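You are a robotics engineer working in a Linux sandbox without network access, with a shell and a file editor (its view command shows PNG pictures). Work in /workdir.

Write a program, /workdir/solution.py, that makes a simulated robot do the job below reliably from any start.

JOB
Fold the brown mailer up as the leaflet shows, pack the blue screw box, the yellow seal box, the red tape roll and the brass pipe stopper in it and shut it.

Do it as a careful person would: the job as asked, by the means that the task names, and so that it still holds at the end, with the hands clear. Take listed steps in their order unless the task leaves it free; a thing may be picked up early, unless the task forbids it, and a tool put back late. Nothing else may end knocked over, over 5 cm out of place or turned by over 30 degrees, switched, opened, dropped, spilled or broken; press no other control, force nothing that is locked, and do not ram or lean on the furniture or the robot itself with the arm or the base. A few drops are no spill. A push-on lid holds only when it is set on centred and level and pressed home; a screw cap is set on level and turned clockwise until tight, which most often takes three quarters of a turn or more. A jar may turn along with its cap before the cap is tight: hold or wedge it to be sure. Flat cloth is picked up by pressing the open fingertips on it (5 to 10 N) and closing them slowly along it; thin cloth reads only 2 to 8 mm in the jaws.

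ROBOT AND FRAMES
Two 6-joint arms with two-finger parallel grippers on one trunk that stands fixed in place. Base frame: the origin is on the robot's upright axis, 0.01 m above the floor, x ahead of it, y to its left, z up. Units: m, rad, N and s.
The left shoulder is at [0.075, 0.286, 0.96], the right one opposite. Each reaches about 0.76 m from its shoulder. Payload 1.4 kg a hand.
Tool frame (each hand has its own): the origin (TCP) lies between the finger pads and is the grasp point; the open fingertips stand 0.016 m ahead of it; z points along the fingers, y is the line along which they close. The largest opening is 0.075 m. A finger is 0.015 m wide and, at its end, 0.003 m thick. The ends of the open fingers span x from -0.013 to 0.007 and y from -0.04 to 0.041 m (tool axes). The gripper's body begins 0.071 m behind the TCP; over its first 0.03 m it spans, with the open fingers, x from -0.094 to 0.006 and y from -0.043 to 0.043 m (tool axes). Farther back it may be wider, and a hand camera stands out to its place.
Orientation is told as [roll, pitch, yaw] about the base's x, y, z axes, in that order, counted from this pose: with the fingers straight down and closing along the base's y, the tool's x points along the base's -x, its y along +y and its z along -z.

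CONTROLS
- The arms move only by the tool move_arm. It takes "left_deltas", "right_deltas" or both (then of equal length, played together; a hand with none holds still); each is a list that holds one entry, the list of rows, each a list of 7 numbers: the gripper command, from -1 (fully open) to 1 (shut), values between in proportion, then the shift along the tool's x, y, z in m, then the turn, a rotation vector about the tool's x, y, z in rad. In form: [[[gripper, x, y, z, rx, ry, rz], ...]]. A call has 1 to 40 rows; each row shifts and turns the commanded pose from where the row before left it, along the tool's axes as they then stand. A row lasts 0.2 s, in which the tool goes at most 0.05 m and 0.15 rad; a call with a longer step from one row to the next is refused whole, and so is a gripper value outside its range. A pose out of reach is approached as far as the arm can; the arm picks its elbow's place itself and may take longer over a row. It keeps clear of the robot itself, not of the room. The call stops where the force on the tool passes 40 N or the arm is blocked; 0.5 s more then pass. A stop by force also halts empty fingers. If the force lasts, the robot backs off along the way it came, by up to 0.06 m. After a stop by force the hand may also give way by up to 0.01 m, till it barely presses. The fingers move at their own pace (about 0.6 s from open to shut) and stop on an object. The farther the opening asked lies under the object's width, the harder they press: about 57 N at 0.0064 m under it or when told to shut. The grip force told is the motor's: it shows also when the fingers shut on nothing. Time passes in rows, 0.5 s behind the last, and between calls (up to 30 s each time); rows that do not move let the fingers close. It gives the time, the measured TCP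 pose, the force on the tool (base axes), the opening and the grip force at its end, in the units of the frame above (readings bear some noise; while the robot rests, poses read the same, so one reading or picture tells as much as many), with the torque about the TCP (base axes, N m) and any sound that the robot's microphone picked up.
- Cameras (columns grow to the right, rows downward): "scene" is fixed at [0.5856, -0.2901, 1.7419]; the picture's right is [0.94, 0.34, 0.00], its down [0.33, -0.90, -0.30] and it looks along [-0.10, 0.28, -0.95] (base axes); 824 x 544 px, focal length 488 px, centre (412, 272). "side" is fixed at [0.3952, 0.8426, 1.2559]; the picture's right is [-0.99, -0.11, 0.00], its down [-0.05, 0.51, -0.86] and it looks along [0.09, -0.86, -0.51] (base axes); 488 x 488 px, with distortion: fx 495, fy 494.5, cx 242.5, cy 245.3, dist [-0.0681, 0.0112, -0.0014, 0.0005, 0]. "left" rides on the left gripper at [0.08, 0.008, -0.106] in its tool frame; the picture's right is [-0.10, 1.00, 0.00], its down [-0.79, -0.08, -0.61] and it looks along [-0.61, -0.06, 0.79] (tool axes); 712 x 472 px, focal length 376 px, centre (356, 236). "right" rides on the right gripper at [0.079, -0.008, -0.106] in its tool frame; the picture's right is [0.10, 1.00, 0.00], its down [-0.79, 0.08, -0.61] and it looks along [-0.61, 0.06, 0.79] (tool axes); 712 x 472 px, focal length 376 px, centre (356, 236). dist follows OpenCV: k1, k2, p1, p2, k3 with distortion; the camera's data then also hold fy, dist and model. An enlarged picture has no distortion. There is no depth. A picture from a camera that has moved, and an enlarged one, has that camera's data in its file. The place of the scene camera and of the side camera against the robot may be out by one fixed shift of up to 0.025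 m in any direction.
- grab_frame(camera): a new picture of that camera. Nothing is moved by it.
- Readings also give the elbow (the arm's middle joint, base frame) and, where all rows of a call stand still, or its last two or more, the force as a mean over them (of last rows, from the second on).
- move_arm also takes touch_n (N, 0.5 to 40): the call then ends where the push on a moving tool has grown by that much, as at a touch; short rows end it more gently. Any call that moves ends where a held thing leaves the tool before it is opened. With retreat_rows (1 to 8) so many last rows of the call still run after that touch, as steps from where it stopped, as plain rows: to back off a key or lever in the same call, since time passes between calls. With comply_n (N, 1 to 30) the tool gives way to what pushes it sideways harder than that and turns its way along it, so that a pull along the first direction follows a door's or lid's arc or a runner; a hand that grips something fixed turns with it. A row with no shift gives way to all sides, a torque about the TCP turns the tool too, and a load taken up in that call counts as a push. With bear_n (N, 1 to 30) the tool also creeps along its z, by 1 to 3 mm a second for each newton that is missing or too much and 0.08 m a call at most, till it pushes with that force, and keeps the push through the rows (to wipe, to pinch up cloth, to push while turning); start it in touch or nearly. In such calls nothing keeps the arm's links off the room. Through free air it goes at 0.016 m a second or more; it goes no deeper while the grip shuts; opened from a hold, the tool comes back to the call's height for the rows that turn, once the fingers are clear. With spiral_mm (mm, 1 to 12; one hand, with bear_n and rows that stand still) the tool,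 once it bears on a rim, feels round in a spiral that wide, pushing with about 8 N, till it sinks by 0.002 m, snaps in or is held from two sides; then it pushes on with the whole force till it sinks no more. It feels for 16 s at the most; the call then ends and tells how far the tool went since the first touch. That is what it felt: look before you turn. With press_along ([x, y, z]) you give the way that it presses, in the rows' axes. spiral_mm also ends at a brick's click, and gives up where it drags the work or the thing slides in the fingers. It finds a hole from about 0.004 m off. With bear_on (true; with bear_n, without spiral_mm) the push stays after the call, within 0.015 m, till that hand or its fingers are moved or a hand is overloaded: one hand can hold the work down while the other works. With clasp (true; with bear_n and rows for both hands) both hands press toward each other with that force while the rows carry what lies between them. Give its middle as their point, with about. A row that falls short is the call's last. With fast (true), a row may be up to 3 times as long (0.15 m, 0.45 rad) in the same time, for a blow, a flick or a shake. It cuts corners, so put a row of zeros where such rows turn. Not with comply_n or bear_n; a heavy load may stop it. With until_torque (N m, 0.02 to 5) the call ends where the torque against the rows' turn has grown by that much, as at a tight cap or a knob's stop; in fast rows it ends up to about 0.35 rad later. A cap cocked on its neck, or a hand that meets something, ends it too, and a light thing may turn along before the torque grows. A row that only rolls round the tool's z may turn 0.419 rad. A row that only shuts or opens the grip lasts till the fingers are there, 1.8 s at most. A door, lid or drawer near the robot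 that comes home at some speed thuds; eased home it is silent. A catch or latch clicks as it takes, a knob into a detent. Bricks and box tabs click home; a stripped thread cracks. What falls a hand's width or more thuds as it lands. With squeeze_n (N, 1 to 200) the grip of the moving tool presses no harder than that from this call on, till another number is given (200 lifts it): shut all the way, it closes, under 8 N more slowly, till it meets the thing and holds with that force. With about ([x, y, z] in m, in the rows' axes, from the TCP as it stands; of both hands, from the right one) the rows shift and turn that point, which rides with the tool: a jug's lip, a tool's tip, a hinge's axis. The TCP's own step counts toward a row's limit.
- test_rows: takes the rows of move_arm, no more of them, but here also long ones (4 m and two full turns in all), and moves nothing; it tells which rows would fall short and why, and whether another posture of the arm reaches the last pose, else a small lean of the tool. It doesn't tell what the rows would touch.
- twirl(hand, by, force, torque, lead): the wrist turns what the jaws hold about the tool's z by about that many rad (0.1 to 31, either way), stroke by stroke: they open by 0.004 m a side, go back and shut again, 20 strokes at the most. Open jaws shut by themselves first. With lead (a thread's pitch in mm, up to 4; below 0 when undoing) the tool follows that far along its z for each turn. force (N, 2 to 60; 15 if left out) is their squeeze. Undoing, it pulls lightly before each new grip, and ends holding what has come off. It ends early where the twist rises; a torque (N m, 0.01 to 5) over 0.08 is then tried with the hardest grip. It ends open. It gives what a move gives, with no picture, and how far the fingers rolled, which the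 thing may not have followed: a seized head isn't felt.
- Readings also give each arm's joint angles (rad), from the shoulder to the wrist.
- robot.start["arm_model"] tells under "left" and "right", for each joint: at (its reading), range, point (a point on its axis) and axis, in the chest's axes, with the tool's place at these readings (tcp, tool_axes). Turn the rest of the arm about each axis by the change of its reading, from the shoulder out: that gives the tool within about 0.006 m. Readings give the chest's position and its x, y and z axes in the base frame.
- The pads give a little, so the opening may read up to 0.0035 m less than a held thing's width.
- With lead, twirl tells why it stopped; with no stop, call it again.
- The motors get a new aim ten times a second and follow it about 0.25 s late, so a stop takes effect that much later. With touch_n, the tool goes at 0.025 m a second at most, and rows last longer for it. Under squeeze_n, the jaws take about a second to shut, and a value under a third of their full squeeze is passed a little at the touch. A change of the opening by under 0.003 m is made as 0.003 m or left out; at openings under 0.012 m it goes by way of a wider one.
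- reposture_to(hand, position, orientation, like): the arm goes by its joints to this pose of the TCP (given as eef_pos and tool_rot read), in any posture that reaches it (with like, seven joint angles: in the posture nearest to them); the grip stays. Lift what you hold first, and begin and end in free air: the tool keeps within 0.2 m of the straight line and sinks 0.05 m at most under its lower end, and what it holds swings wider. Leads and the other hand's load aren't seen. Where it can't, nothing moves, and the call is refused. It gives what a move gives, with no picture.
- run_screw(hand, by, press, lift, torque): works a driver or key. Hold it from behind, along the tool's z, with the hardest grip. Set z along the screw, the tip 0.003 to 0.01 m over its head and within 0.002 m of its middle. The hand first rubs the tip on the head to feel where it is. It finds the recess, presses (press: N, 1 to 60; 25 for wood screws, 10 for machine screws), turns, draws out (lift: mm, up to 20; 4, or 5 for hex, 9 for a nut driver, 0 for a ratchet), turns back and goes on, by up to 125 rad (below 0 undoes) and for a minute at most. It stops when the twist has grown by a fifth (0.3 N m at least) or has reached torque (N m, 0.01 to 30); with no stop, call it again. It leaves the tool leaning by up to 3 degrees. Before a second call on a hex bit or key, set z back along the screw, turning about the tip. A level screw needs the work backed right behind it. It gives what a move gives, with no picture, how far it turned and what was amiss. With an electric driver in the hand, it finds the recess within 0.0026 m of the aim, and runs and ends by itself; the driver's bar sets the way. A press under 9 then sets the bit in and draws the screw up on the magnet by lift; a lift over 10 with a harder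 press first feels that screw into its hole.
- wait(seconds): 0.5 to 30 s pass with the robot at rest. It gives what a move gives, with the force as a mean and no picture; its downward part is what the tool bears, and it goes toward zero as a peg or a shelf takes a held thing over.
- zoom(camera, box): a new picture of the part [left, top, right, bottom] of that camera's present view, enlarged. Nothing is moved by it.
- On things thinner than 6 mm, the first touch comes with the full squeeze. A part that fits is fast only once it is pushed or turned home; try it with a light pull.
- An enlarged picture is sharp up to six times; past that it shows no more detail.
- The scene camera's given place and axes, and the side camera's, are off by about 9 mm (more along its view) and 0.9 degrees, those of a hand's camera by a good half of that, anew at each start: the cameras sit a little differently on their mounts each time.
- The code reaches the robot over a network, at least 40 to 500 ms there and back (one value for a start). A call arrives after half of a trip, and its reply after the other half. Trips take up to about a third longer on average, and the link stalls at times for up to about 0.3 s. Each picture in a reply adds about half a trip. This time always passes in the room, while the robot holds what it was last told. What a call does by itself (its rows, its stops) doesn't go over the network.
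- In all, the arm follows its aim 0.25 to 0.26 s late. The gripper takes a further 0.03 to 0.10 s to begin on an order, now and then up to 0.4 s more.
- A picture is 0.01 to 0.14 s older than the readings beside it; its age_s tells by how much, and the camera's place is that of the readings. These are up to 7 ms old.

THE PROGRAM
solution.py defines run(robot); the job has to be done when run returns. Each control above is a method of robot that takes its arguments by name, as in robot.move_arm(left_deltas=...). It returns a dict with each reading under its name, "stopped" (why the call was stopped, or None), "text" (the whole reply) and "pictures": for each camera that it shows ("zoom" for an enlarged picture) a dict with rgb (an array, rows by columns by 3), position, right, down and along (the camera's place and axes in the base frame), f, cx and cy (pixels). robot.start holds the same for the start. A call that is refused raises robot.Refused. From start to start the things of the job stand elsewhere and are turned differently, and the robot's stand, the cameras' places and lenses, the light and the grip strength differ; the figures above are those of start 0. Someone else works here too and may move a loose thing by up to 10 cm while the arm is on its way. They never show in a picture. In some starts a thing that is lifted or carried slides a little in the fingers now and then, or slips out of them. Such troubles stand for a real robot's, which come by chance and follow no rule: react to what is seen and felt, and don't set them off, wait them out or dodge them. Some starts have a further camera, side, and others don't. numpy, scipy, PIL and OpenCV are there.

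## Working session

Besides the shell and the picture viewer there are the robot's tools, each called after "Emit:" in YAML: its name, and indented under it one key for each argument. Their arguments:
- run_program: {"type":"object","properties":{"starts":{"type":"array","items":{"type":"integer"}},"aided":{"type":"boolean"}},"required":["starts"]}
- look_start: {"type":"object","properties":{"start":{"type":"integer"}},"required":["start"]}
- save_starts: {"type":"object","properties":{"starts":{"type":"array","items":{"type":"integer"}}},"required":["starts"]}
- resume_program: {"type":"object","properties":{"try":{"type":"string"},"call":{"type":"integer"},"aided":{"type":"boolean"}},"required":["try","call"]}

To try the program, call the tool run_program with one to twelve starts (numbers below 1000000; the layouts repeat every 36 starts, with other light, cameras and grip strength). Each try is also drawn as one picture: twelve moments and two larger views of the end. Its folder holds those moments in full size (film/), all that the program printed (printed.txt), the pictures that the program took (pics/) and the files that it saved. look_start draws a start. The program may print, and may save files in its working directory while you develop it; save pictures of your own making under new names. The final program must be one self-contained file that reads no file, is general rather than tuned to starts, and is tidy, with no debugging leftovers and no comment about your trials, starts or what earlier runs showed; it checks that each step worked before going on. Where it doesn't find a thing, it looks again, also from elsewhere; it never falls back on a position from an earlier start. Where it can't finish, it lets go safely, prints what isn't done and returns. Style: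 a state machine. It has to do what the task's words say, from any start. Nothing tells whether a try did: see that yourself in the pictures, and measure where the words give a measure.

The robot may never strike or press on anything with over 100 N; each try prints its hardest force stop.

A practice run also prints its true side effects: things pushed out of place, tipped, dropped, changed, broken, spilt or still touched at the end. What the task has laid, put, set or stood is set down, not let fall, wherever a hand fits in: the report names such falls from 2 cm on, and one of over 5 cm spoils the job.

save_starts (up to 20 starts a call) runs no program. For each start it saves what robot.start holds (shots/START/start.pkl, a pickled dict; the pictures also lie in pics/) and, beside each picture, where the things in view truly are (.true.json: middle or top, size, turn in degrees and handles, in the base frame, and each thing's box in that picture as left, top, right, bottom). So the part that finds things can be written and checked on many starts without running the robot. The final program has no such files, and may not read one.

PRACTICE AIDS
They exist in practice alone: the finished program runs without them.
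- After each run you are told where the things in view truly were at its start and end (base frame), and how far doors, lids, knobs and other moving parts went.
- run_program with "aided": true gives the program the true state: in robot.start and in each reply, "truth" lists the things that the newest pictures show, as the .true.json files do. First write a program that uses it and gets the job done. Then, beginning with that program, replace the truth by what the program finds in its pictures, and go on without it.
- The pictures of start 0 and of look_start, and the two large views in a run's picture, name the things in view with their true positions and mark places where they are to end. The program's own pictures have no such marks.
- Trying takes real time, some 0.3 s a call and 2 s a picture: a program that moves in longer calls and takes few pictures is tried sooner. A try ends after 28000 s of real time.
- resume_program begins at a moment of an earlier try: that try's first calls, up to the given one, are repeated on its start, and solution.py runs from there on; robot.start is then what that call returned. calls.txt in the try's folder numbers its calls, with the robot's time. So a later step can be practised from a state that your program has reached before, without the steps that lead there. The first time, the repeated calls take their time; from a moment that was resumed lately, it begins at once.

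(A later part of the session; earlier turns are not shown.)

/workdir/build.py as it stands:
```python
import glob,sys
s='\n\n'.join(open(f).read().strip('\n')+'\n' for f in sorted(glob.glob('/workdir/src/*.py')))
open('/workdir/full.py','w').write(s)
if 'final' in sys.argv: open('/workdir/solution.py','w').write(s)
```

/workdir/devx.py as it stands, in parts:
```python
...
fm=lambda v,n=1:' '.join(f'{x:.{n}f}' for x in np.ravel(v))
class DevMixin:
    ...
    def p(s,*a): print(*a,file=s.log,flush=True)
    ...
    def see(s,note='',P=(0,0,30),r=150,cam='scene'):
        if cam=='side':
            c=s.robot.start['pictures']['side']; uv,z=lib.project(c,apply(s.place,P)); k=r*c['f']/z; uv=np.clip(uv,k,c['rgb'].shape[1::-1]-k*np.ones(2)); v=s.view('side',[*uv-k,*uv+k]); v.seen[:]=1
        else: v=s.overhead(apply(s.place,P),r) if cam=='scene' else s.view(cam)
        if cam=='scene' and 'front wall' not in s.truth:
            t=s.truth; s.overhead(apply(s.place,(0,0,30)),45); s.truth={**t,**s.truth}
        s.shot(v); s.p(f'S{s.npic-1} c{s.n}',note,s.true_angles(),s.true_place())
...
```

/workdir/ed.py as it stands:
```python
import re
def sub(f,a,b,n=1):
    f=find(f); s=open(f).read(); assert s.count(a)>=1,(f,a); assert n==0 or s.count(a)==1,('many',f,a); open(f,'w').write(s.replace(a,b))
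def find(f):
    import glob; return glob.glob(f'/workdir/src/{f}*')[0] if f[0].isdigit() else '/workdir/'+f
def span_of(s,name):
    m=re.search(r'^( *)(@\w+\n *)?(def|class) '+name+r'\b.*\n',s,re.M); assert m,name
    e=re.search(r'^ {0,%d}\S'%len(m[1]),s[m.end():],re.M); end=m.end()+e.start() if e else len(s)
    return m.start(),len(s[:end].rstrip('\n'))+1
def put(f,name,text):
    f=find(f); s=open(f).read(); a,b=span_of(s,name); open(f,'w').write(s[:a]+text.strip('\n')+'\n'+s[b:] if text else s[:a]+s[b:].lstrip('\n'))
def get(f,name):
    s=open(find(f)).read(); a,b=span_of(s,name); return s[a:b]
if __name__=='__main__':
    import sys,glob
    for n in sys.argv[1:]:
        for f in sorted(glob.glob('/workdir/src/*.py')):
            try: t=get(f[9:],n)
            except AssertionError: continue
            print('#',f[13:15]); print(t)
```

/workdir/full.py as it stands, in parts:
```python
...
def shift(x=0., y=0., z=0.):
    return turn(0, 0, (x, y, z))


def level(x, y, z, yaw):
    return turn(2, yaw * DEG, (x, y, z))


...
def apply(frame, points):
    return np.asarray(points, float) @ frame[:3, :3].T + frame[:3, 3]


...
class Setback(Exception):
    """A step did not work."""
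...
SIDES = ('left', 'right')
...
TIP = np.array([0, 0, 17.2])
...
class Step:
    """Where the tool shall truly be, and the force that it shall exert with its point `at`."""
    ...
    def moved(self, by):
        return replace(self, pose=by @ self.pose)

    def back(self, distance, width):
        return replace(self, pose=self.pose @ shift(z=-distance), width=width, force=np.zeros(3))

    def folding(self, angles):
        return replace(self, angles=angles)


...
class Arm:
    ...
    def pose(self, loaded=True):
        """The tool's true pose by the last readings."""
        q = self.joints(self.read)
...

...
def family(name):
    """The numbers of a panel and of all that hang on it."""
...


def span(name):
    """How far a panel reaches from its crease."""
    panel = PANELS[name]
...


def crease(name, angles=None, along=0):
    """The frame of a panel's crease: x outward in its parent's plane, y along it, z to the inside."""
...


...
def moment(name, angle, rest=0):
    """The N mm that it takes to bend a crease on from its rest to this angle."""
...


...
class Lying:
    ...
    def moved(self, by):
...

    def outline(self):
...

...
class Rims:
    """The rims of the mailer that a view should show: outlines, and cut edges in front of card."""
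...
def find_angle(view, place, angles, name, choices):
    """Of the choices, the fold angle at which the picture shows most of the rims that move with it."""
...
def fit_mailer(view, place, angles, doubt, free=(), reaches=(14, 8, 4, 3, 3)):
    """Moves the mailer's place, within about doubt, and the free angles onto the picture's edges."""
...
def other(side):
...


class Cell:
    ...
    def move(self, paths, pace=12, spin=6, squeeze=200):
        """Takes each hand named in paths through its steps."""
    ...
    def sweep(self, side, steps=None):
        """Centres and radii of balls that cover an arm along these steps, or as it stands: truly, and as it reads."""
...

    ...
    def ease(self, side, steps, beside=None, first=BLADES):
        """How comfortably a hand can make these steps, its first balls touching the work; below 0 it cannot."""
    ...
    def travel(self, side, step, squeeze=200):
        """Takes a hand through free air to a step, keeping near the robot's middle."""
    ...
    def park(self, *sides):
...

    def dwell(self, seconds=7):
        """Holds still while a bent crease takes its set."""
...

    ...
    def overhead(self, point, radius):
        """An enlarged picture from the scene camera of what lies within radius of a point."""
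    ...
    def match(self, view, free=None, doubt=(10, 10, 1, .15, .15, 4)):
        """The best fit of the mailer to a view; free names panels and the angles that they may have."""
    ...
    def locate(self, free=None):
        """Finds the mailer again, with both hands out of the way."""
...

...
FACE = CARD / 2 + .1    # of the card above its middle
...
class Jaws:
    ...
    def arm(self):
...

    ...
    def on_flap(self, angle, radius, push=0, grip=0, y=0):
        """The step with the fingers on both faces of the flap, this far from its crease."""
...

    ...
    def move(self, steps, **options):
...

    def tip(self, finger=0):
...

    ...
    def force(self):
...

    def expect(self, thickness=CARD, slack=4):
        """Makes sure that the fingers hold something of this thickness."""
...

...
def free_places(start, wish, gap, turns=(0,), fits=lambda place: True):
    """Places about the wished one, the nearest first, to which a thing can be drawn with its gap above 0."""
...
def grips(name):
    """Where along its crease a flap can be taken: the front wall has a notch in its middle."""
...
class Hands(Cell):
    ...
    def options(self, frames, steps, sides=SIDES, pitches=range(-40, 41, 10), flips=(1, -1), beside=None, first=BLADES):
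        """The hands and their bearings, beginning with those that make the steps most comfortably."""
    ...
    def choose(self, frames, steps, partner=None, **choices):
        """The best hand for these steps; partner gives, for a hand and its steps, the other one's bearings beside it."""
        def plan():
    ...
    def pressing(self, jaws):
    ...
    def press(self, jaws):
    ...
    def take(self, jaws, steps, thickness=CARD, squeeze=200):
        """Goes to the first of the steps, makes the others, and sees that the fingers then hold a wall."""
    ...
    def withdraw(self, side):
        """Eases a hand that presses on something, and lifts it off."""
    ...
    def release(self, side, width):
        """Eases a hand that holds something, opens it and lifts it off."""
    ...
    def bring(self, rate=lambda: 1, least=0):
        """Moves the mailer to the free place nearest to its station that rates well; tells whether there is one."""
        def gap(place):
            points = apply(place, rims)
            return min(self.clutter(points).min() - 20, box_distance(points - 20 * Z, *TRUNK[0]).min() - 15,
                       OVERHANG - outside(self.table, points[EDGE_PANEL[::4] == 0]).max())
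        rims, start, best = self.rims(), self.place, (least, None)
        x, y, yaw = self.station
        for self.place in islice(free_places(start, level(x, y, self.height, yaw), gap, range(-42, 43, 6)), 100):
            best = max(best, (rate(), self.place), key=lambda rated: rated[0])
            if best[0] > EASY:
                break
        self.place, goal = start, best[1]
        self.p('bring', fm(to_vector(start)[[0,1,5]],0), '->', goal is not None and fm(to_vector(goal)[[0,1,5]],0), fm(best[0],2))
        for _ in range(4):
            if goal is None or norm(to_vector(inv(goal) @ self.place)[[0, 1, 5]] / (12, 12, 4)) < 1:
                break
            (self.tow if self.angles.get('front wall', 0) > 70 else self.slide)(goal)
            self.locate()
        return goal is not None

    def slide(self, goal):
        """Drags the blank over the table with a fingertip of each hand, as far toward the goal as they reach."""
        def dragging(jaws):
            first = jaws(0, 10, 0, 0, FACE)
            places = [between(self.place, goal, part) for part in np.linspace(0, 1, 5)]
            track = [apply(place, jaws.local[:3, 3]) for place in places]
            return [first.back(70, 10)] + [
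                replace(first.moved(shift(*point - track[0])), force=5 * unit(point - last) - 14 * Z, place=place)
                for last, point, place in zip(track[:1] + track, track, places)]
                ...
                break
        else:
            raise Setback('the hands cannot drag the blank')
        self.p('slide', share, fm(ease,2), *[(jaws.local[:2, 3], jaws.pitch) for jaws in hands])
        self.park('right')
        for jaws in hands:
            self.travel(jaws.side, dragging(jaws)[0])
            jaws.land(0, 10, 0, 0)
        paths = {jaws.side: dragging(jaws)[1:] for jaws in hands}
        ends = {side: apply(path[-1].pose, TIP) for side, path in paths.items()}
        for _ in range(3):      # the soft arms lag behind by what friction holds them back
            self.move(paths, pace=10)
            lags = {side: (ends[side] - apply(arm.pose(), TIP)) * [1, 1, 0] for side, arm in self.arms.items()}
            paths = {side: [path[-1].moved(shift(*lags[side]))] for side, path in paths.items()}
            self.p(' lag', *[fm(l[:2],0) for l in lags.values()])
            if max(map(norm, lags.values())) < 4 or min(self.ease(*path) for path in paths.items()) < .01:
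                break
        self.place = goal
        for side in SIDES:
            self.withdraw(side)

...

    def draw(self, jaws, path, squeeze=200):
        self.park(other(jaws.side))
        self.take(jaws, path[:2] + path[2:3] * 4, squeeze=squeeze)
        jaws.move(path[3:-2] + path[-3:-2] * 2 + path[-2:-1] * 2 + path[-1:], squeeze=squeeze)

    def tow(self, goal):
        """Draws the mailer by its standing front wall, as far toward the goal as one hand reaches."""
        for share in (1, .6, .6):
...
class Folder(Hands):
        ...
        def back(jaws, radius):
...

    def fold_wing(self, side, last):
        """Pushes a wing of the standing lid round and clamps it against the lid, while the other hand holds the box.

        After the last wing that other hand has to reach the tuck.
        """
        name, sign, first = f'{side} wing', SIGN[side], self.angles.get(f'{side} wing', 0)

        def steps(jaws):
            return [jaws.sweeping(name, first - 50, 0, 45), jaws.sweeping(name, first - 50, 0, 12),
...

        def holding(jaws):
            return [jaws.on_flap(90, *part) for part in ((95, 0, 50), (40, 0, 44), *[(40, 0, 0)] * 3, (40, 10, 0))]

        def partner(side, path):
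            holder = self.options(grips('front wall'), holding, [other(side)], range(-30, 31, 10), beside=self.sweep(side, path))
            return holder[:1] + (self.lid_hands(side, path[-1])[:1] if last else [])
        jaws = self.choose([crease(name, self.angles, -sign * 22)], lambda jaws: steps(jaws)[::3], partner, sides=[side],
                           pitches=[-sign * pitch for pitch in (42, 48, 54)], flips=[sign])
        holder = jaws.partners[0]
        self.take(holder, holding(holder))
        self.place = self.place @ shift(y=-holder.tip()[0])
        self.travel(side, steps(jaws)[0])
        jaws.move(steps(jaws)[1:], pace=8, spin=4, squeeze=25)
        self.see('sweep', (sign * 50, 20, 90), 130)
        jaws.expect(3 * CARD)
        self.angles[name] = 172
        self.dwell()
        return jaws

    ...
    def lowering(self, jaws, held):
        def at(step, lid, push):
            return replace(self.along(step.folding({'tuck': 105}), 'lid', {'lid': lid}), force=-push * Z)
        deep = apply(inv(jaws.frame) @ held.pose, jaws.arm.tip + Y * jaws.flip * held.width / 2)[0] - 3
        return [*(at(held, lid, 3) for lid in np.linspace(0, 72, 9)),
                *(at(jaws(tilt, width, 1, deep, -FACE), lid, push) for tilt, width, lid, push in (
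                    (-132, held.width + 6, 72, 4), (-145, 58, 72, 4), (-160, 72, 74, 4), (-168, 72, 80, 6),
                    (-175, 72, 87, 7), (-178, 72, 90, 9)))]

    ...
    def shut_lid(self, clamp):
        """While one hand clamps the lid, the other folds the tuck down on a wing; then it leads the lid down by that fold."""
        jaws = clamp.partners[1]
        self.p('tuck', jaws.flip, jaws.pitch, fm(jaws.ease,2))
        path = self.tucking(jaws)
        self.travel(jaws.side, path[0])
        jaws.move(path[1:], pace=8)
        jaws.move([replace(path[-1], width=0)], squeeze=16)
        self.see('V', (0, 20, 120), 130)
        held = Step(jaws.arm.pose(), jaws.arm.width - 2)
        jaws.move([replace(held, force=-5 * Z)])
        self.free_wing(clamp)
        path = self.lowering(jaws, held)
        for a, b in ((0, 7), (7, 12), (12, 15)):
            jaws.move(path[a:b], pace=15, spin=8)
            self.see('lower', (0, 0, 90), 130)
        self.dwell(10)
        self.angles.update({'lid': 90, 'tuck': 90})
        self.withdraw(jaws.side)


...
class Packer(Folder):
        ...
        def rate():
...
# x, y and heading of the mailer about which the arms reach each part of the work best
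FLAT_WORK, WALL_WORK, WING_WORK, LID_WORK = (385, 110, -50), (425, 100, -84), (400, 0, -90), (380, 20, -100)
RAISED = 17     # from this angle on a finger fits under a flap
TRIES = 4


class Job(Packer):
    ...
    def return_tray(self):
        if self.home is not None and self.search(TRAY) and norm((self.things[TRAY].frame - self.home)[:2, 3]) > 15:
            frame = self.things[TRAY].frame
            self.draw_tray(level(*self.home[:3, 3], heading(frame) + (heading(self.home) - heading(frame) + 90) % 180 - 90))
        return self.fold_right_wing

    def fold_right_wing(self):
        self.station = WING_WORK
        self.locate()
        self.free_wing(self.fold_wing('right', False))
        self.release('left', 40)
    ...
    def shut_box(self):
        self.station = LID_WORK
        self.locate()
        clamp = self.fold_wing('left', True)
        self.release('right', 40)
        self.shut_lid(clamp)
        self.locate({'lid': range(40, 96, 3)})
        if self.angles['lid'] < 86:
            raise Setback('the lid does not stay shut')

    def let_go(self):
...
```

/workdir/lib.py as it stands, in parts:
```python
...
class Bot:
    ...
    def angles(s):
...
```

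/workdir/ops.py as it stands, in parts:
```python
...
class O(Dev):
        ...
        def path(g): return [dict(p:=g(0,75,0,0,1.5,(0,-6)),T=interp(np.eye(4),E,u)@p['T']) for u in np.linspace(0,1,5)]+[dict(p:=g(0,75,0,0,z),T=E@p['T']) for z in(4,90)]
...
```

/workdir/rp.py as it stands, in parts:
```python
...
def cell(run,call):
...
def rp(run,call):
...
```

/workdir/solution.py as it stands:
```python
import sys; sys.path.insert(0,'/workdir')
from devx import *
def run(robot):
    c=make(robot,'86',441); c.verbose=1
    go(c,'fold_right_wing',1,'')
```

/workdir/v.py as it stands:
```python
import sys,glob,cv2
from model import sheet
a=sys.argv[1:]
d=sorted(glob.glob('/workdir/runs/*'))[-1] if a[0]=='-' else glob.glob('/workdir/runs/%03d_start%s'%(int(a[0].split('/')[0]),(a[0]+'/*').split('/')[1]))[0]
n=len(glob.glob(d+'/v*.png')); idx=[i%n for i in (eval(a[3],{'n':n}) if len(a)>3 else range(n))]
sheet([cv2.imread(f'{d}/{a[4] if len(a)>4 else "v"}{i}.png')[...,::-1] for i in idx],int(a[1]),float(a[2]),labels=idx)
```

```bash
cd /workdir && python3 - <<'E'
from ed import *
sub('60','''        paths = {jaws.side: dragging(jaws)[1:] for jaws in hands}
        ends = {side: apply(path[-1].pose, TIP) for side, path in paths.items()}
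        for _ in range(3):      # the soft arms lag behind by what friction holds them back
            self.move(paths, pace=10)
            lags = {side: (ends[side] - apply(arm.pose(), TIP)) * [1, 1, 0] for side, arm in self.arms.items()}
            paths = {side: [path[-1].moved(shift(*lags[side]))] for side, path in paths.items()}
            self.p(' lag', *[fm(l[:2],0) for l in lags.values()])
            if max(map(norm, lags.values())) < 4 or min(self.ease(*path) for path in paths.items()) < .01:
                break
''','''        self.haul({jaws.side: dragging(jaws)[1:] for jaws in hands})
''')
sub('60','''    def slide(self, goal):''','''    def haul(self, paths, squeeze=200):
        """Takes hands through their steps, and on by as much as friction has held the soft arms back."""
        ends = {side: apply(path[-1].pose, TIP) for side, path in paths.items()}
        for _ in range(3):
            self.move(paths, pace=10, squeeze=squeeze)
            lags = {side: (end - apply(self.arms[side].pose(), TIP)) * [1, 1, 0] for side, end in ends.items()}
            paths = {side: [path[-1].moved(shift(*lags[side]))] for side, path in paths.items()}
            self.p(' lag', *[fm(l[:2],0) for l in lags.values()])
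            if max(map(norm, lags.values())) < 3 or min(self.ease(*path) for path in paths.items()) < .01:
                break

    def slide(self, goal):''')
put('60','draw','''
    def draw(self, jaws, path, squeeze=200):
        self.park(other(jaws.side))
        self.take(jaws, path[:2] + path[2:3] * 4, squeeze=squeeze)
        self.haul({jaws.side: path[3:-2]}, squeeze)
        jaws.move([Step(jaws.arm.pose(), path[-1].width)] * 2 + path[-1:], squeeze=squeeze)
''')
E
python3 build.py; cat > /tmp/m1.py <<'E'
from rp import *
import time
c=cell(87,470)
class Got(Exception): pass
def wr(plan): raise Got(plan)
c.within_reach=wr
try: c.fold_wing('left',True)
except Got as g: plan=g.args[0]
t=time.time()
for yaw in (-88,-94,-100,-106):
  for y in (-30,0,30,60):
    row=[]
    for x in (340,355,370,385,400):
        c.place=level(x,y,c.height,yaw); j=plan(); row.append(f'{j.ease:5.2f}('+','.join(f'{p.ease*100:3.0f}' for p in j.partners).ljust(8)+')')
    print(yaw,f'{y:3d}',*row)
print(time.time()-t)
E
PYTHONPATH=. OMP_NUM_THREADS=1 python3 /tmp/m1.py
```

```text
Traceback (most recent call last):
  File "/tmp/m1.py", line 1, in <module>
    from rp import *
  File "/workdir/rp.py", line 3, in <module>
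    from devx import *
  File "/workdir/devx.py", line 3, in <module>
    import full
  File "/workdir/full.py", line 10, in <module>
    import cv2
ModuleNotFoundError: No module named 'cv2'
```

```bash
cd /workdir && cp /tmp/m1.py m1.py && OMP_NUM_THREADS=1 python3 m1.py
```

```text
-88 -30 -0.02(        ) -0.01(        )  0.01( 25, 11 )  0.03( 26, 11 )  0.04( 27,  4 )
-88   0  0.08( 32, 10 )  0.09( 32, 10 )  0.01( 24,  1 ) -0.03(        ) -0.58(        )
-88  30  0.10( 31, 10 ) -0.00(        ) -0.60(        ) -1.19(        ) -1.79(        )
-88  60 -0.45(        ) -1.04(        ) -1.64(        ) -2.23(        ) -2.82(        )
-94 -30  0.10( 31, 10 )  0.13( 31, 15 )  0.14( 32, 18 )  0.10( 23, 10 )  0.01( 23,  1 )
-94   0  0.10( 30, 10 )  0.15( 21, 15 ) -0.21(        ) -0.74(        ) -1.26(        )
-94  30 -0.28(        ) -0.88(        ) -1.42(        ) -1.97(        ) -2.52(        )
-94  60 -1.31(        ) -1.91(        ) -2.50(        ) -3.10(        ) -3.69(        )
-100 -30  0.10( 30, 10 )  0.16( 30, 16 )  0.21( 21, 23 )  0.08( 21, 24 ) -0.44(        )
-100   0  0.08( 22,  8 ) -0.16(        ) -0.68(        ) -1.21(        ) -1.73(        )
-100  30 -0.87(        ) -1.42(        ) -1.95(        ) -2.47(        ) -2.99(        )
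-100  60 -2.02(        ) -2.60(        ) -3.14(        ) -3.69(        ) -4.23(        )
-106 -30  0.10( 29, 10 )  0.18( 30, 18 )  0.22( 22, 23 ) -0.19(        ) -0.01(        )
-106   0  0.07( 24,  7 ) -0.44(        ) -0.96(        ) -0.01(        ) -0.04(        )
-106  30 -1.18(        ) -1.70(        ) -2.23(        ) -0.02(        ) -1.07(        )
-106  60 -2.41(        ) -2.95(        ) -0.08(        ) -0.02(        ) -1.26(        )
13.808516502380371
```

```bash
cd /workdir && python3 - <<'E'
from ed import *
sub('60','''        rims, start, best = self.rims(), self.place, (least, None)
        x, y, yaw = self.station
        for self.place in islice(free_places(start, level(x, y, self.height, yaw), gap, range(-42, 43, 6)), 100):
            best = max(best, (rate(), self.place), key=lambda rated: rated[0])
''','''
        def rated(place):
            """The mailer will end up a little beside its goal, and that has to do as well."""
            rating = np.inf
            for x, y in ((0, 0), (6, 6), (-6, -6), (6, -6), (-6, 6)):
                self.place = shift(x, y) @ place
                rating = min(rating, rate() + TIGHT * bool(x)) if rating > best[0] else rating
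            return rating, place
        rims, start, best = self.rims(), self.place, (least, None)
        x, y, yaw = self.station
        for place in islice(free_places(start, level(x, y, self.height, yaw), gap, range(-42, 43, 6)), 100):
            best = max(best, rated(place), key=lambda pair: pair[0])
''')
sub('60','/ (12, 12, 4)) < 1:','/ (9, 9, 3)) < 1:')
sub('90','(380, 20, -100)','(370, 0, -100)')
E
./rs 87 459 shut_box 1 "" "c.verbose=1"
```

```text
(no output)
```

Emit:
resume_program:
  try: "087_start20"
  call: 459
  aided: true

```text
start 20: the program ran to its end; ended at 1567 s after 43 calls; force stops 0; side effects: none; picture: runs/088_start20/film.png
truly, at the start (base frame, m): brown mailer middle [0.323, 0.13, 0.76], turned -52.0 degrees; blue screw box middle [0.643, -0.18, 0.771], turned -55.0 degrees; brown mailer inside top [0.327, 0.133, 0.762], turned -52.0 degrees; yellow seal box middle [0.66, -0.098, 0.771], turned -55.0 degrees; red tape roll middle [0.554, -0.158, 0.771], turned -59.0 degrees; brass pipe stopper middle [0.585, -0.226, 0.773], turned -59.0 degrees; brown mailer front wall middle [0.254, 0.075, 0.76], turned to 0.0 degrees (shut 90.0, open 0.0); brown mailer right front ear middle [0.326, -0.014, 0.76], turned to -0.0 degrees (shut 90.0, open 0.0); brown mailer left front ear middle [0.183, 0.166, 0.76], turned to -0.0 degrees (shut 90.0, open 0.0); brown mailer right outer wall middle [0.401, 0.031, 0.76], turned to -0.0 degrees (shut 90.0, open 0.0); brown mailer right wall top middle [0.424, 0.003, 0.76], turned to 0.0 degrees (shut 90.0, open 0.0); brown mailer left outer wall middle [0.245, 0.229, 0.76], turned to -0.0 degrees (shut 90.0, open 0.0); brown mailer back wall middle [0.393,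 0.185, 0.76], turned to -0.0 degrees (shut 90.0, open 0.0); brown mailer right inner wall middle [0.445, -0.025, 0.76], turned to 0.0 degrees (shut 90.0, open 0.0); brown mailer right back ear middle [0.463, 0.094, 0.76], turned to 0.0 degrees (shut 90.0, open 0.0); brown mailer left wall top middle [0.223, 0.257, 0.76], turned to 0.0 degrees (shut 90.0, open 0.0)
truly, at the end (base frame, m): brown mailer middle [0.358, -0.021, 0.76], turned -102.0 degrees; blue screw box middle [0.405, 0.015, 0.77], turned -102.0 degrees; brown mailer inside top [0.362, -0.022, 0.762], turned -102.0 degrees; yellow seal box middle [0.371, -0.075, 0.77], turned -10.0 degrees; red tape roll middle [0.355, 0.024, 0.77], turned -160.0 degrees; brass pipe stopper middle [0.329, -0.071, 0.772], turned -71.0 degrees; brown mailer right wall top middle [0.339, -0.109, 0.826], turned to 88.7 degrees (shut 90.0, open 0.0); brown mailer right front ear middle [0.308, -0.102, 0.792], turned to 89.5 degrees (shut 90.0, open 0.0); brown mailer right outer wall middle [0.339, -0.112, 0.793], turned to 89.6 degrees (shut 90.0, open 0.0); brown mailer right inner wall middle [0.34, -0.105, 0.794], turned to 90.7 degrees (shut 90.0, open 0.0); brown mailer right lid wing middle [0.341, -0.096, 0.808], turned to 101.9 degrees (shut 90.0, open 0.0); brown mailer left wall top middle [0.377, 0.068, 0.826], turned to 87.9 degrees (shut 90.0, open 0.0); brown mailer tuck flap middle [0.306, -0.01, 0.807], turned to 94.7 degrees (shut 90.0, open 0.0); brown mailer lid middle [0.36, -0.021, 0.831], turned to 84.1 degrees (shut 90.0, open 0.0); brown mailer front wall middle [0.302, -0.009, 0.793], turned to 89.2 degrees (shut 90.0, open 0.0)
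truly, parts that move: brown mailer front wall turns from 90 (shut) to 0 (open) degrees: 0 at the start, 0 to 91 on the way, 89.2 at the end; brown mailer right front ear turns from 90 (shut) to 0 (open) degrees: -0 at the start, -0 to 89.5 on the way, 89.5 at the end; brown mailer left front ear turns from 90 (shut) to 0 (open) degrees: -0 at the start, -0 to 89.5 on the way, 89.5 at the end; brown mailer right outer wall turns from 90 (shut) to 0 (open) degrees: -0 at the start, -0 to 89.6 on the way, 89.6 at the end; brown mailer right wall top turns from 90 (shut) to 0 (open) degrees: 0 at the start, 0 to 89 on the way, 88.7 at the end; brown mailer left outer wall turns from 90 (shut) to 0 (open) degrees: -0 at the start, -0 to 89.6 on the way, 89.6 at the end; brown mailer back wall turns from 90 (shut) to 0 (open) degrees: -0 at the start, -0 to 91 on the way, 90.1 at the end; brown mailer right inner wall turns from 90 (shut) to 0 (open) degrees: 0 at the start, 0 to 90.7 on the way, 90.7 at the end
Setback in shut_box: the lid does not stay shut
```

```bash
cd /workdir && ./lg 90
```

```text
#### 088_start20
== 459 shut_box
V0 c463 0.86/404 d 1 -4 0 -1 | lwt88 rlw102
bring 390 0 -91 -> 370 -20 -94 0.16
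tow 1 right 0 0.51
 c466 take in -1.9 1.1 42.1 out 0.6 42.1 a-0.3 w2.5 F -1 -1 0
 lag -10 -3
 lag 2 2
 c469 draw in 0.8 20.5 95.5 out 45.3 95.4 a-0.1 w44.5 F 1 1 -0
V1 c472 0.86/332 d 2 -3 0 0 | lwt88 rlw102
choose left -1 48 -82 57 108 ease 0.16 | 1 -20 55 -56 | -1 44 25 57
 c475 take in -5.2 -1.0 44.0 out -2.5 44.0 a-0.7 w2.7 F -1 -2 14
 c477 fold_wing in -34.9 -0.1 11.1 out -35.1 3.8 a-90.9 w7.3 F 3 -2 2
S2 c478 sweep llw172 lwt88 @-11 4 0 y3 t0 blue:-41 38 10/1/0 yellow:52 22 10/0/0 red:-44 -
tuck -1 44 0.20
 c483 shut_lid in -12.3 -4.2 32.8 out -38.4 -13.7 a-119.3 w53.3 F 8 0 0
 c484 shut_lid in -12.6 -4.9 31.4 out -30.1 2.6 a-121.1 w33.7 F 12 -0 1
S3 c486 V llw172 lwt88 l4 rlw102 tf115 @-10 1 2 y2 t2 blue:-41 39 8/1/2 yellow:51 23 9/0/2
 c487 shut_lid in -12.6 -6.0 30.0 out -29.8 1.6 a-121.3 w33.2 F 5 0 -1
 c488 free_wing in 53.6 2.4 41.2 out 52.8 -17.3 a-90.8 w58.5 F -0 -1 1
  c489 STOP stopped in row 13 (right hand): the held thing left the tool; the commanded po
 c490 shut_lid in -82.0 -6.0 103.1 out -70.4 73.3 a-68.7 w31.9 F 2 1 -0
S4 c491 lower llw103 lwt88 l64 rlw102 tf108 @-9 9 0 y3 t0 blue:-43 37 10/1/0 yellow:51 21 
 c492 shut_lid in -90.3 -2.4 137.3 out -82.2 65.0 a-83.7 w72.7 F 6 -1 -1
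S5 c493 lower fw88 llw103 lwt88 l64 rlw102 tf102 @-1 -10 0 y-7 t0 blue:-44 39 10/0/0 yello
 c494 shut_lid in -103.5 -2.7 146.9 out -100.2 74.9 a-87.3 w72.1 F 26 -10 5
S6 c495 lower llw103 lwt88 l83 rlw102 tf96 @0 -13 0 y-8 t0 blue:-44 39 10/0/0 yellow:50 24
V7 c501 0.69/328 d 8 -22 0 -10 l=41/4 | lwt88 l84 rlw102 tf95
!! 501 the lid does not stay shut
   at shut_box
S8 c502 failed lwt88 l84 rlw102 tf95 @-10 8 0 y2 t0 blue:-45 38 10/0/0 yellow:50 24 10/2/0
```

```bash
cd /workdir && python3 v.py 88 3 0.55 "[3,4,5,6,7,8]" r && cp pics/m.png pics/m2.png; python3 - <<'E'
from rp import *
c,v=rp(88,501)
f=c.match(v)
for L in range(40,96,6):
    r=Rims(v,f.place,{**c.angles,'lid':L},family('lid')); g=fit_mailer(v,f.place,{**c.angles,'lid':L},(10,10,1,.15,.15,4))
    print(L,len(r.panel),r.outline.sum(),f"{find_angle(v,f.place,c.angles,'lid',[L])[1]:.1f} {g.share:.2f} {g.matched.sum()}")
E
```

```text
V-1 c501 0.93/400 d 8 -22 -0 -10 | 
40 173 156 25.2 0.69 327
46 169 153 12.0 0.70 334
52 168 152 16.7 0.71 340
58 147 146 21.4 0.70 293
64 137 136 20.5 0.82 384
70 124 122 14.9 0.93 438
76 110 110 9.7 0.94 437
82 107 107 27.2 0.93 439
88 66 66 17.2 0.93 398
94 54 54 14.3 0.87 453
```

View /workdir/pics/m2.png

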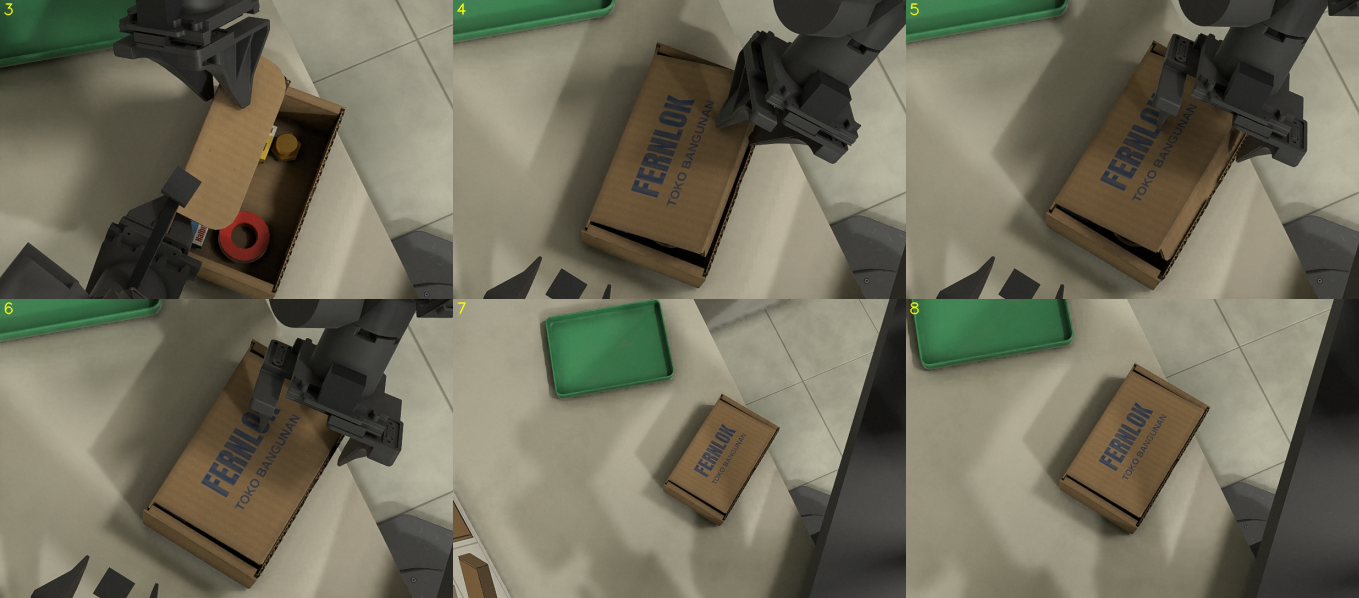

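```bash
cd /workdir; python3 - <<'E'
from ed import *
sub('70','np.linspace(0, 72, 9)','np.linspace(0, 66, 9)')
sub('70','''(-132, held.width + 6, 72, 4), (-145, 58, 72, 4), (-160, 72, 74, 4), (-168, 72, 80, 6),
                    (-175, 72, 87, 7), (-178, 72, 90, 9)))]''','''(-132, held.width + 6, 66, 4), (-145, 58, 66, 4), (-160, 72, 69, 4), (-168, 72, 76, 6),
                    (-175, 72, 83, 7), (-178, 72, 87, 9)))]''')
sub('70','''        for a, b in ((0, 7), (7, 12), (12, 15)):
            jaws.move(path[a:b], pace=15, spin=8)
            self.see('lower', (0, 0, 90), 130)
        self.dwell(10)
        self.angles.update({'lid': 90, 'tuck': 90})
        self.withdraw(jaws.side)
''','''        jaws.move(path[:7], pace=15, spin=8)
        lag = path[6].pose[:3, 3] - jaws.arm.pose()[:3, 3]
        self.see(f'lower {lag}', (0, 0, 90), 130)
        jaws.move([step.moved(shift(*lag)) for step in path[7:]], pace=15, spin=8)
        self.see('lower', (0, 0, 90), 130)
        self.angles.update({'lid': 88, 'tuck': 90})
        self.withdraw(jaws.side)

    def press_lid(self):
        """Presses the lid home and lets go of it; tells whether the fingertips then find it still down."""
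        jaws = self.choose([shift(0, -30, span('back wall'))], self.pressing, pitches=range(-30, 31, 15))
        self.press(jaws)
        self.dwell(10)
        home = jaws.tip()[2]
        jaws.move([jaws(0, 60, 0, 0, z) for z in (home, *[home + 25] * 15, *[home + 5] * 2)], pace=5)
        stays = home + jaws.trim[2] < 9 and jaws.force()[2] > -4
        self.see(f'home {home:.1f} {jaws.trim[2]:.1f} {jaws.tip()} {jaws.force()}')
        self.withdraw(jaws.side)
        return stays
''')
sub('90','''        self.locate({'lid': range(40, 96, 3)})
        if self.angles['lid'] < 86:
            raise Setback('the lid does not stay shut')
''','''        return self.seat_lid

    def seat_lid(self):
        self.locate()
        if not self.press_lid():
            raise Setback('the lid does not stay shut')
        self.park(*SIDES)
''')
E
python3 ed.py span; ./rs 87 459 shut_box 1 "" "c.verbose=1"
```

```text
# 30
def span(name):
    """How far a panel reaches from its crease."""
    panel = PANELS[name]
    return dot(np.subtract(panel.outline, panel.pivot), panel.outward).max()
```

Emit:
resume_program:
  try: "087_start20"
  call: 459
  aided: true

```text
start 20: the program ran to its end; ended at 1588 s after 47 calls; force stops 0; side effects: none; picture: runs/089_start20/film.png
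truly, at the start (base frame, m): brown mailer middle [0.323, 0.13, 0.76], turned -52.0 degrees; blue screw box middle [0.643, -0.18, 0.771], turned -55.0 degrees; brown mailer inside top [0.327, 0.133, 0.762], turned -52.0 degrees; yellow seal box middle [0.66, -0.098, 0.771], turned -55.0 degrees; red tape roll middle [0.554, -0.158, 0.771], turned -59.0 degrees; brass pipe stopper middle [0.585, -0.226, 0.773], turned -59.0 degrees; brown mailer front wall middle [0.254, 0.075, 0.76], turned to 0.0 degrees (shut 90.0, open 0.0); brown mailer right front ear middle [0.326, -0.014, 0.76], turned to -0.0 degrees (shut 90.0, open 0.0); brown mailer left front ear middle [0.183, 0.166, 0.76], turned to -0.0 degrees (shut 90.0, open 0.0); brown mailer right outer wall middle [0.401, 0.031, 0.76], turned to -0.0 degrees (shut 90.0, open 0.0); brown mailer right wall top middle [0.424, 0.003, 0.76], turned to 0.0 degrees (shut 90.0, open 0.0); brown mailer left outer wall middle [0.245, 0.229, 0.76], turned to -0.0 degrees (shut 90.0, open 0.0); brown mailer back wall middle [0.393, 0.185, 0.76], turned to -0.0 degrees (shut 90.0, open 0.0); brown mailer right inner wall middle [0.445, -0.025, 0.76], turned to 0.0 degrees (shut 90.0, open 0.0); brown mailer right back ear middle [0.463, 0.094, 0.76], turned to 0.0 degrees (shut 90.0, open 0.0); brown mailer left wall top middle [0.223, 0.257, 0.76], turned to 0.0 degrees (shut 90.0, open 0.0)
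truly, at the end (base frame, m): brown mailer middle [0.387, -0.012, 0.76], turned -92.0 degrees; blue screw box middle [0.426, 0.029, 0.77], turned -90.0 degrees; brown mailer inside top [0.391, -0.012, 0.762], turned -92.0 degrees; yellow seal box middle [0.407, -0.064, 0.77], turned -2.0 degrees; red tape roll middle [0.375, 0.026, 0.77], turned -149.0 degrees; brass pipe stopper middle [0.365, -0.068, 0.772], turned -61.0 degrees; brown mailer right front ear middle [0.353, -0.101, 0.792], turned to 89.5 degrees (shut 90.0, open 0.0); brown mailer right wall top middle [0.385, -0.102, 0.825], turned to 88.8 degrees (shut 90.0, open 0.0); brown mailer right lid wing middle [0.382, -0.089, 0.839], turned to 101.6 degrees (shut 90.0, open 0.0); brown mailer right outer wall middle [0.384, -0.105, 0.793], turned to 89.6 degrees (shut 90.0, open 0.0); brown mailer right inner wall middle [0.385, -0.098, 0.794], turned to 90.5 degrees (shut 90.0, open 0.0); brown mailer tuck flap middle [0.326, -0.01, 0.896], turned to 24.8 degrees (shut 90.0, open 0.0); brown mailer right back ear middle [0.415, -0.103, 0.791], turned to 89.5 degrees (shut 90.0, open 0.0); brown mailer left front ear middle [0.359, 0.079, 0.792], turned to 89.5 degrees (shut 90.0, open 0.0); brown mailer left wall top middle [0.39, 0.078, 0.826], turned to 88.1 degrees (shut 90.0, open 0.0); brown mailer left lid wing middle [0.387, 0.065, 0.839], turned to 103.3 degrees (shut 90.0, open 0.0)
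truly, parts that move: brown mailer front wall turns from 90 (shut) to 0 (open) degrees: 0 at the start, 0 to 90.4 on the way, 89.5 at the end; brown mailer right front ear turns from 90 (shut) to 0 (open) degrees: -0 at the start, -0 to 89.5 on the way, 89.5 at the end; brown mailer left front ear turns from 90 (shut) to 0 (open) degrees: -0 at the start, -0 to 89.5 on the way, 89.5 at the end; brown mailer right outer wall turns from 90 (shut) to 0 (open) degrees: -0 at the start, -0 to 89.6 on the way, 89.6 at the end; brown mailer right wall top turns from 90 (shut) to 0 (open) degrees: 0 at the start, 0 to 88.9 on the way, 88.8 at the end; brown mailer left outer wall turns from 90 (shut) to 0 (open) degrees: -0 at the start, -0 to 89.6 on the way, 89.6 at the end; brown mailer back wall turns from 90 (shut) to 0 (open) degrees: -0 at the start, -0 to 91.2 on the way, 91.2 at the end; brown mailer right inner wall turns from 90 (shut) to 0 (open) degrees: 0 at the start, 0 to 90.5 on the way, 90.5 at the end
The mailer is folded, packed and shut.
```

```bash
cd /workdir && ./lg 110 1 24
```

```text
#### 089_start20
 c469 draw in 0.1 20.7 95.1 out 44.6 95.1 a-0.1 w44.5 F 0 0 -0
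V1 c472 0.85/330 d 2 -2 0 0 | lwt88 rlw102
choose left -1 48 -82 57 108 ease 0.16 | 1 -20 55 -56 | -1 44 25 57
 c475 take in -4.9 -2.4 44.7 out -2.2 44.7 a-0.6 w2.7 F 0 -2 15
 c477 fold_wing in -36.4 0.0 11.1 out -36.5 3.5 a-90.9 w7.6 F 0 0 0
S2 c478 sweep llw172 lwt88 @-10 5 0 y3 t0 blue:-42 37 10/1/0 yellow:51 21 10/-1/0 red:-45 -13 10/33/0 brass:55
tuck -1 44 0.19
 c483 shut_lid in -0.5 8.7 9.0 out -21.1 -38.3 a-113.6 w51.7 F 20 -1 -8
 c484 shut_lid in -3.4 7.5 9.2 out -3.4 9.2 a-120.9 w0.0 F 20 -3 -1
S3 c486 V llw172 lwt88 l4 rlw102 tf25 @-10 3 0 y2 t0 blue:-41 39 10/1/0 yellow:51 22 10/-1/0 red:-45 -12 10/33
 c487 shut_lid in -3.3 6.5 4.5 out -3.3 4.5 a-120.1 w0.0 F 6 0 -3
 c488 free_wing in 53.5 2.4 41.1 out 52.7 -17.6 a-90.7 w58.7 F -1 -0 1
 c489 shut_lid in -51.4 5.3 96.5 out -51.4 96.5 a-74.2 w0.0 F 3 0 2
S4 c490 lower [9.2 1.5 3.5] llw103 lwt88 l60 rlw102 tf25 @-9 4 0 y3 t0 blue:-41 38 10/1/0 yellow:52 21 10/-1/0
 c491 shut_lid in -91.6 -3.7 167.6 out -93.9 95.5 a-91.8 w72.1 F 21 -7 3
S5 c492 lower llw103 lwt88 l83 rlw102 tf25 @-11 12 0 y2 t0 blue:-42 38 10/2/0 yellow:50 22 10/0/0 red:-46 -14 
== 493 seat_lid
V6 c497 0.68/290 d -1 3 -0 -0 | llw103 lwt88 rlw102 tf25
choose right -1 0 0 -30 65 ease 0.23
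 c499 land in -28.6 -3.3 12.2 out 31.7 12.1 a-0.1 w60.3 F -1 -1 2
 c500 land in -28.6 -2.3 10.7 out 31.7 10.4 a-0.3 w60.3 F -2 2 21
 c501 press in -29.8 -2.2 5.1 out 30.4 4.6 a-0.5 w60.3 F -4 2 29
 c503 press_lid in -28.8 -1.7 10.0 out 31.5 10.0 a0.0 w60.3 F -1 -0 1
S7 c504 home 1.7 6.0 [ 1.3 -1.7 10. ] [ 0.7  0.2 -1.3] llw103 lwt88 l80 rlw102 tf25 @-10 13 0 y2 t0 blue:-42 3
```

```bash
cd /workdir; python3 - <<'E'
from ed import *
sub('70','''    def fold_wing(self, side, last):''','''    def steadying(self, jaws):
        return [jaws.on_flap(90, *part) for part in ((95, 0, 50), (40, 0, 44), *[(40, 0, 0)] * 3, (40, 10, 0))]

    def steadier(self, side, steps):
        """The best bearing of a hand to hold the box by its front wall while the one on this side makes its steps."""
        return self.options(grips('front wall'), self.steadying, [other(side)], range(-30, 31, 10),
                            beside=self.sweep(side, steps))[:1]

    def steady(self, jaws):
        self.take(jaws, self.steadying(jaws))
        self.place = self.place @ shift(y=-jaws.tip()[0])

    def crease_tuck(self):
        """Pinches the tuck of the standing lid and bends it over, while the other hand holds the box."""
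        def steps(jaws):
            parts = [(first, 85, 0, 50), (first, 32, 0, 44), *[(first, 32, 0, 0)] * 3,
                     *((angle, 32, moment('tuck', angle, first) / span('lid'), 0) for angle in np.linspace(first, top, 9)),
                     (70, 32, 1, 0), (rest, 32, 0, 0), *[(rest, 32, 0, 40)] * 2, (rest, 85, 0, 44)]
            return [jaws.on_flap(*part).folding({'tuck': part[0]}) for part in parts]
        first, top, rest = self.angles.get('tuck', 0), 98, 52
        jaws = self.choose([crease('tuck', self.angles, along) for along in (-35, 35)], steps, self.steadier,
                           pitches=(-70, -55, -40, 40, 55, 70))
        self.steady(*jaws.partners)
        self.take(jaws, steps(jaws)[:5])
        jaws.move(steps(jaws)[5:14])
        self.see('tuck', (0, 20, 120), 130)
        jaws.expect()
        jaws.move(steps(jaws)[14:])
        self.angles['tuck'] = rest
        self.park(jaws.side)
        self.release(other(jaws.side), 40)

    def fold_wing(self, side, last):''')
sub('70','''        def holding(jaws):
            return [jaws.on_flap(90, *part) for part in ((95, 0, 50), (40, 0, 44), *[(40, 0, 0)] * 3, (40, 10, 0))]

        def partner(side, path):
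            holder = self.options(grips('front wall'), holding, [other(side)], range(-30, 31, 10), beside=self.sweep(side, path))
            return holder[:1] + (''','''        def partner(side, path):
            return self.steadier(side, path) + (''')
sub('70','''        holder = jaws.partners[0]
        self.take(holder, holding(holder))
        self.place = self.place @ shift(y=-holder.tip()[0])
''','''        self.steady(jaws.partners[0])
''')
sub('70','''        held = Step(jaws.arm.pose(), jaws.arm.width - 2)
''','''        jaws.expect(32, 14)
        held = Step(jaws.arm.pose(), jaws.arm.width - 2)
''')
put('70','press_lid','''
    def press_lid(self):
        """Presses the lid down; tells whether it has come level with the walls."""
        jaws = self.choose([shift(0, -30, span('back wall'))], self.pressing, pitches=range(-30, 31, 15))
        self.travel(jaws.side, self.pressing(jaws)[0])
        jaws.move([jaws(0, 60, 0, 0, FACE, (0, -push)) for push in (0, 18)], pace=6)
        self.dwell(10)
        home = jaws.tip()[2] < FACE + 5
        self.see(f'home {jaws.tip()} {jaws.force()}')
        self.withdraw(jaws.side)
        return home
''')
sub('90','''        return self.fold_right_wing

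    def fold_right_wing(self):
        self.station = WING_WORK
        self.locate()
''','''        return self.fold_tuck

    def fold_tuck(self):
        self.station = WING_WORK
        for _ in range(3):
            self.locate({'tuck': range(0, 70, 4)})
            if self.angles.get('tuck', 0) > 35:
                return self.fold_right_wing
            self.crease_tuck()
        raise Setback('the tuck does not stay bent')

    def fold_right_wing(self):
        self.locate()
''')
put('90','seat_lid','''
    def seat_lid(self):
        self.locate()
        home = self.press_lid()
        self.park(*SIDES)
        view, shares = self.overhead(apply(self.place, (0, 0, 60)), 200), []
        for self.angles['lid'], self.angles['tuck'] in (*AJAR, (90, 90)):
            shares.append(self.match(view).share)
        if not home or shares[-1] < max(shares) - .05:
            raise Setback('the lid does not stay shut')
''')
sub('90','TRIES = 4\n','AJAR = (30, 60), (50, 60), (70, 60), (80, 30), (55, 90)     # angles of lid and tuck on a box that is not shut\nTRIES = 4\n')
E
python3 build.py; cat > m1.py <<'E'
from rp import *
import time
c=cell(86,441); c.leaflet=None; c.things={}
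class Got(Exception): pass
def wr(plan): raise Got(plan)
c.within_reach=wr
def tab(f,*a):
  try: f(*a)
  except Got as g: plan=g.args[0]
  print(f.__name__,a)
  for yaw in (-80,-90,-100):
    row=[]
    for y in (-40,0,60):
      for x in (370,400,430):
        c.place=level(x,y,c.height,yaw); j=plan(); row.append(f'{max(-.99,j.ease):5.2f}{j.side[0]}{j.pitch*j.flip:+d}')
      row.append('|')
    print(yaw,*row)
tab(c.crease_tuck); c.angles['tuck']=50; tab(c.fold_wing,'right',False); c.angles['right wing']=103; tab(c.fold_wing,'left',True)
E
OMP_NUM_THREADS=1 python3 m1.py
```

```text
crease_tuck ()
-80 -0.10r+70 -0.02r+70 -0.01l-70 | -0.11r+70 -0.03r+70 -0.04r+55 | -0.02r+70 -0.07r-70 -0.01r+55 |
-90 -0.99l-70 -0.99l-70 -0.05r+70 | -0.99r+70 -0.04l+70 -0.00l+70 | -0.99r-70 -0.09r-70 -0.02l+70 |
-100 -0.56l+70 -0.56l+70  0.01l+55 | -0.99l+70 -0.02l+70 -0.04l+55 | -0.99l+70 -0.09r-70 -0.02r-70 |
fold_wing ('right', False)
-80  0.25r-48  0.21r-54 -0.02r-54 |  0.25r-48  0.27r-48  0.09r-54 |  0.19r-48  0.22r-48  0.11r-42 |
-90  0.28r-48  0.24r-48  0.28r-48 |  0.15r-48  0.17r-48  0.15r-48 | -0.03r-54  0.00r-54  0.03r-54 |
-100  0.06r-48  0.08r-48  0.09r-48 | -0.99r-54 -0.05r-54 -0.03r-54 | -0.99r-54 -0.99r-54 -0.99r-54 |
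fold_wing ('left', True)
-80 -0.99l-54 -0.99l-54 -0.99l-54 | -0.99l-54 -0.05l-54 -0.02l-54 |  0.00l-48 -0.99l-48 -0.99l-48 |
-90  0.02l-54  0.06l-54 -0.99l-54 |  0.06l-48 -0.03l-48 -0.01l-48 |  0.10l-48 -0.99l-48 -0.99l-48 |
-100  0.25l-48  0.20l-48  0.01l-48 |  0.19l-48  0.24l-48  0.05l-54 |  0.21l-48  0.13l-54 -0.99l-54 |
```

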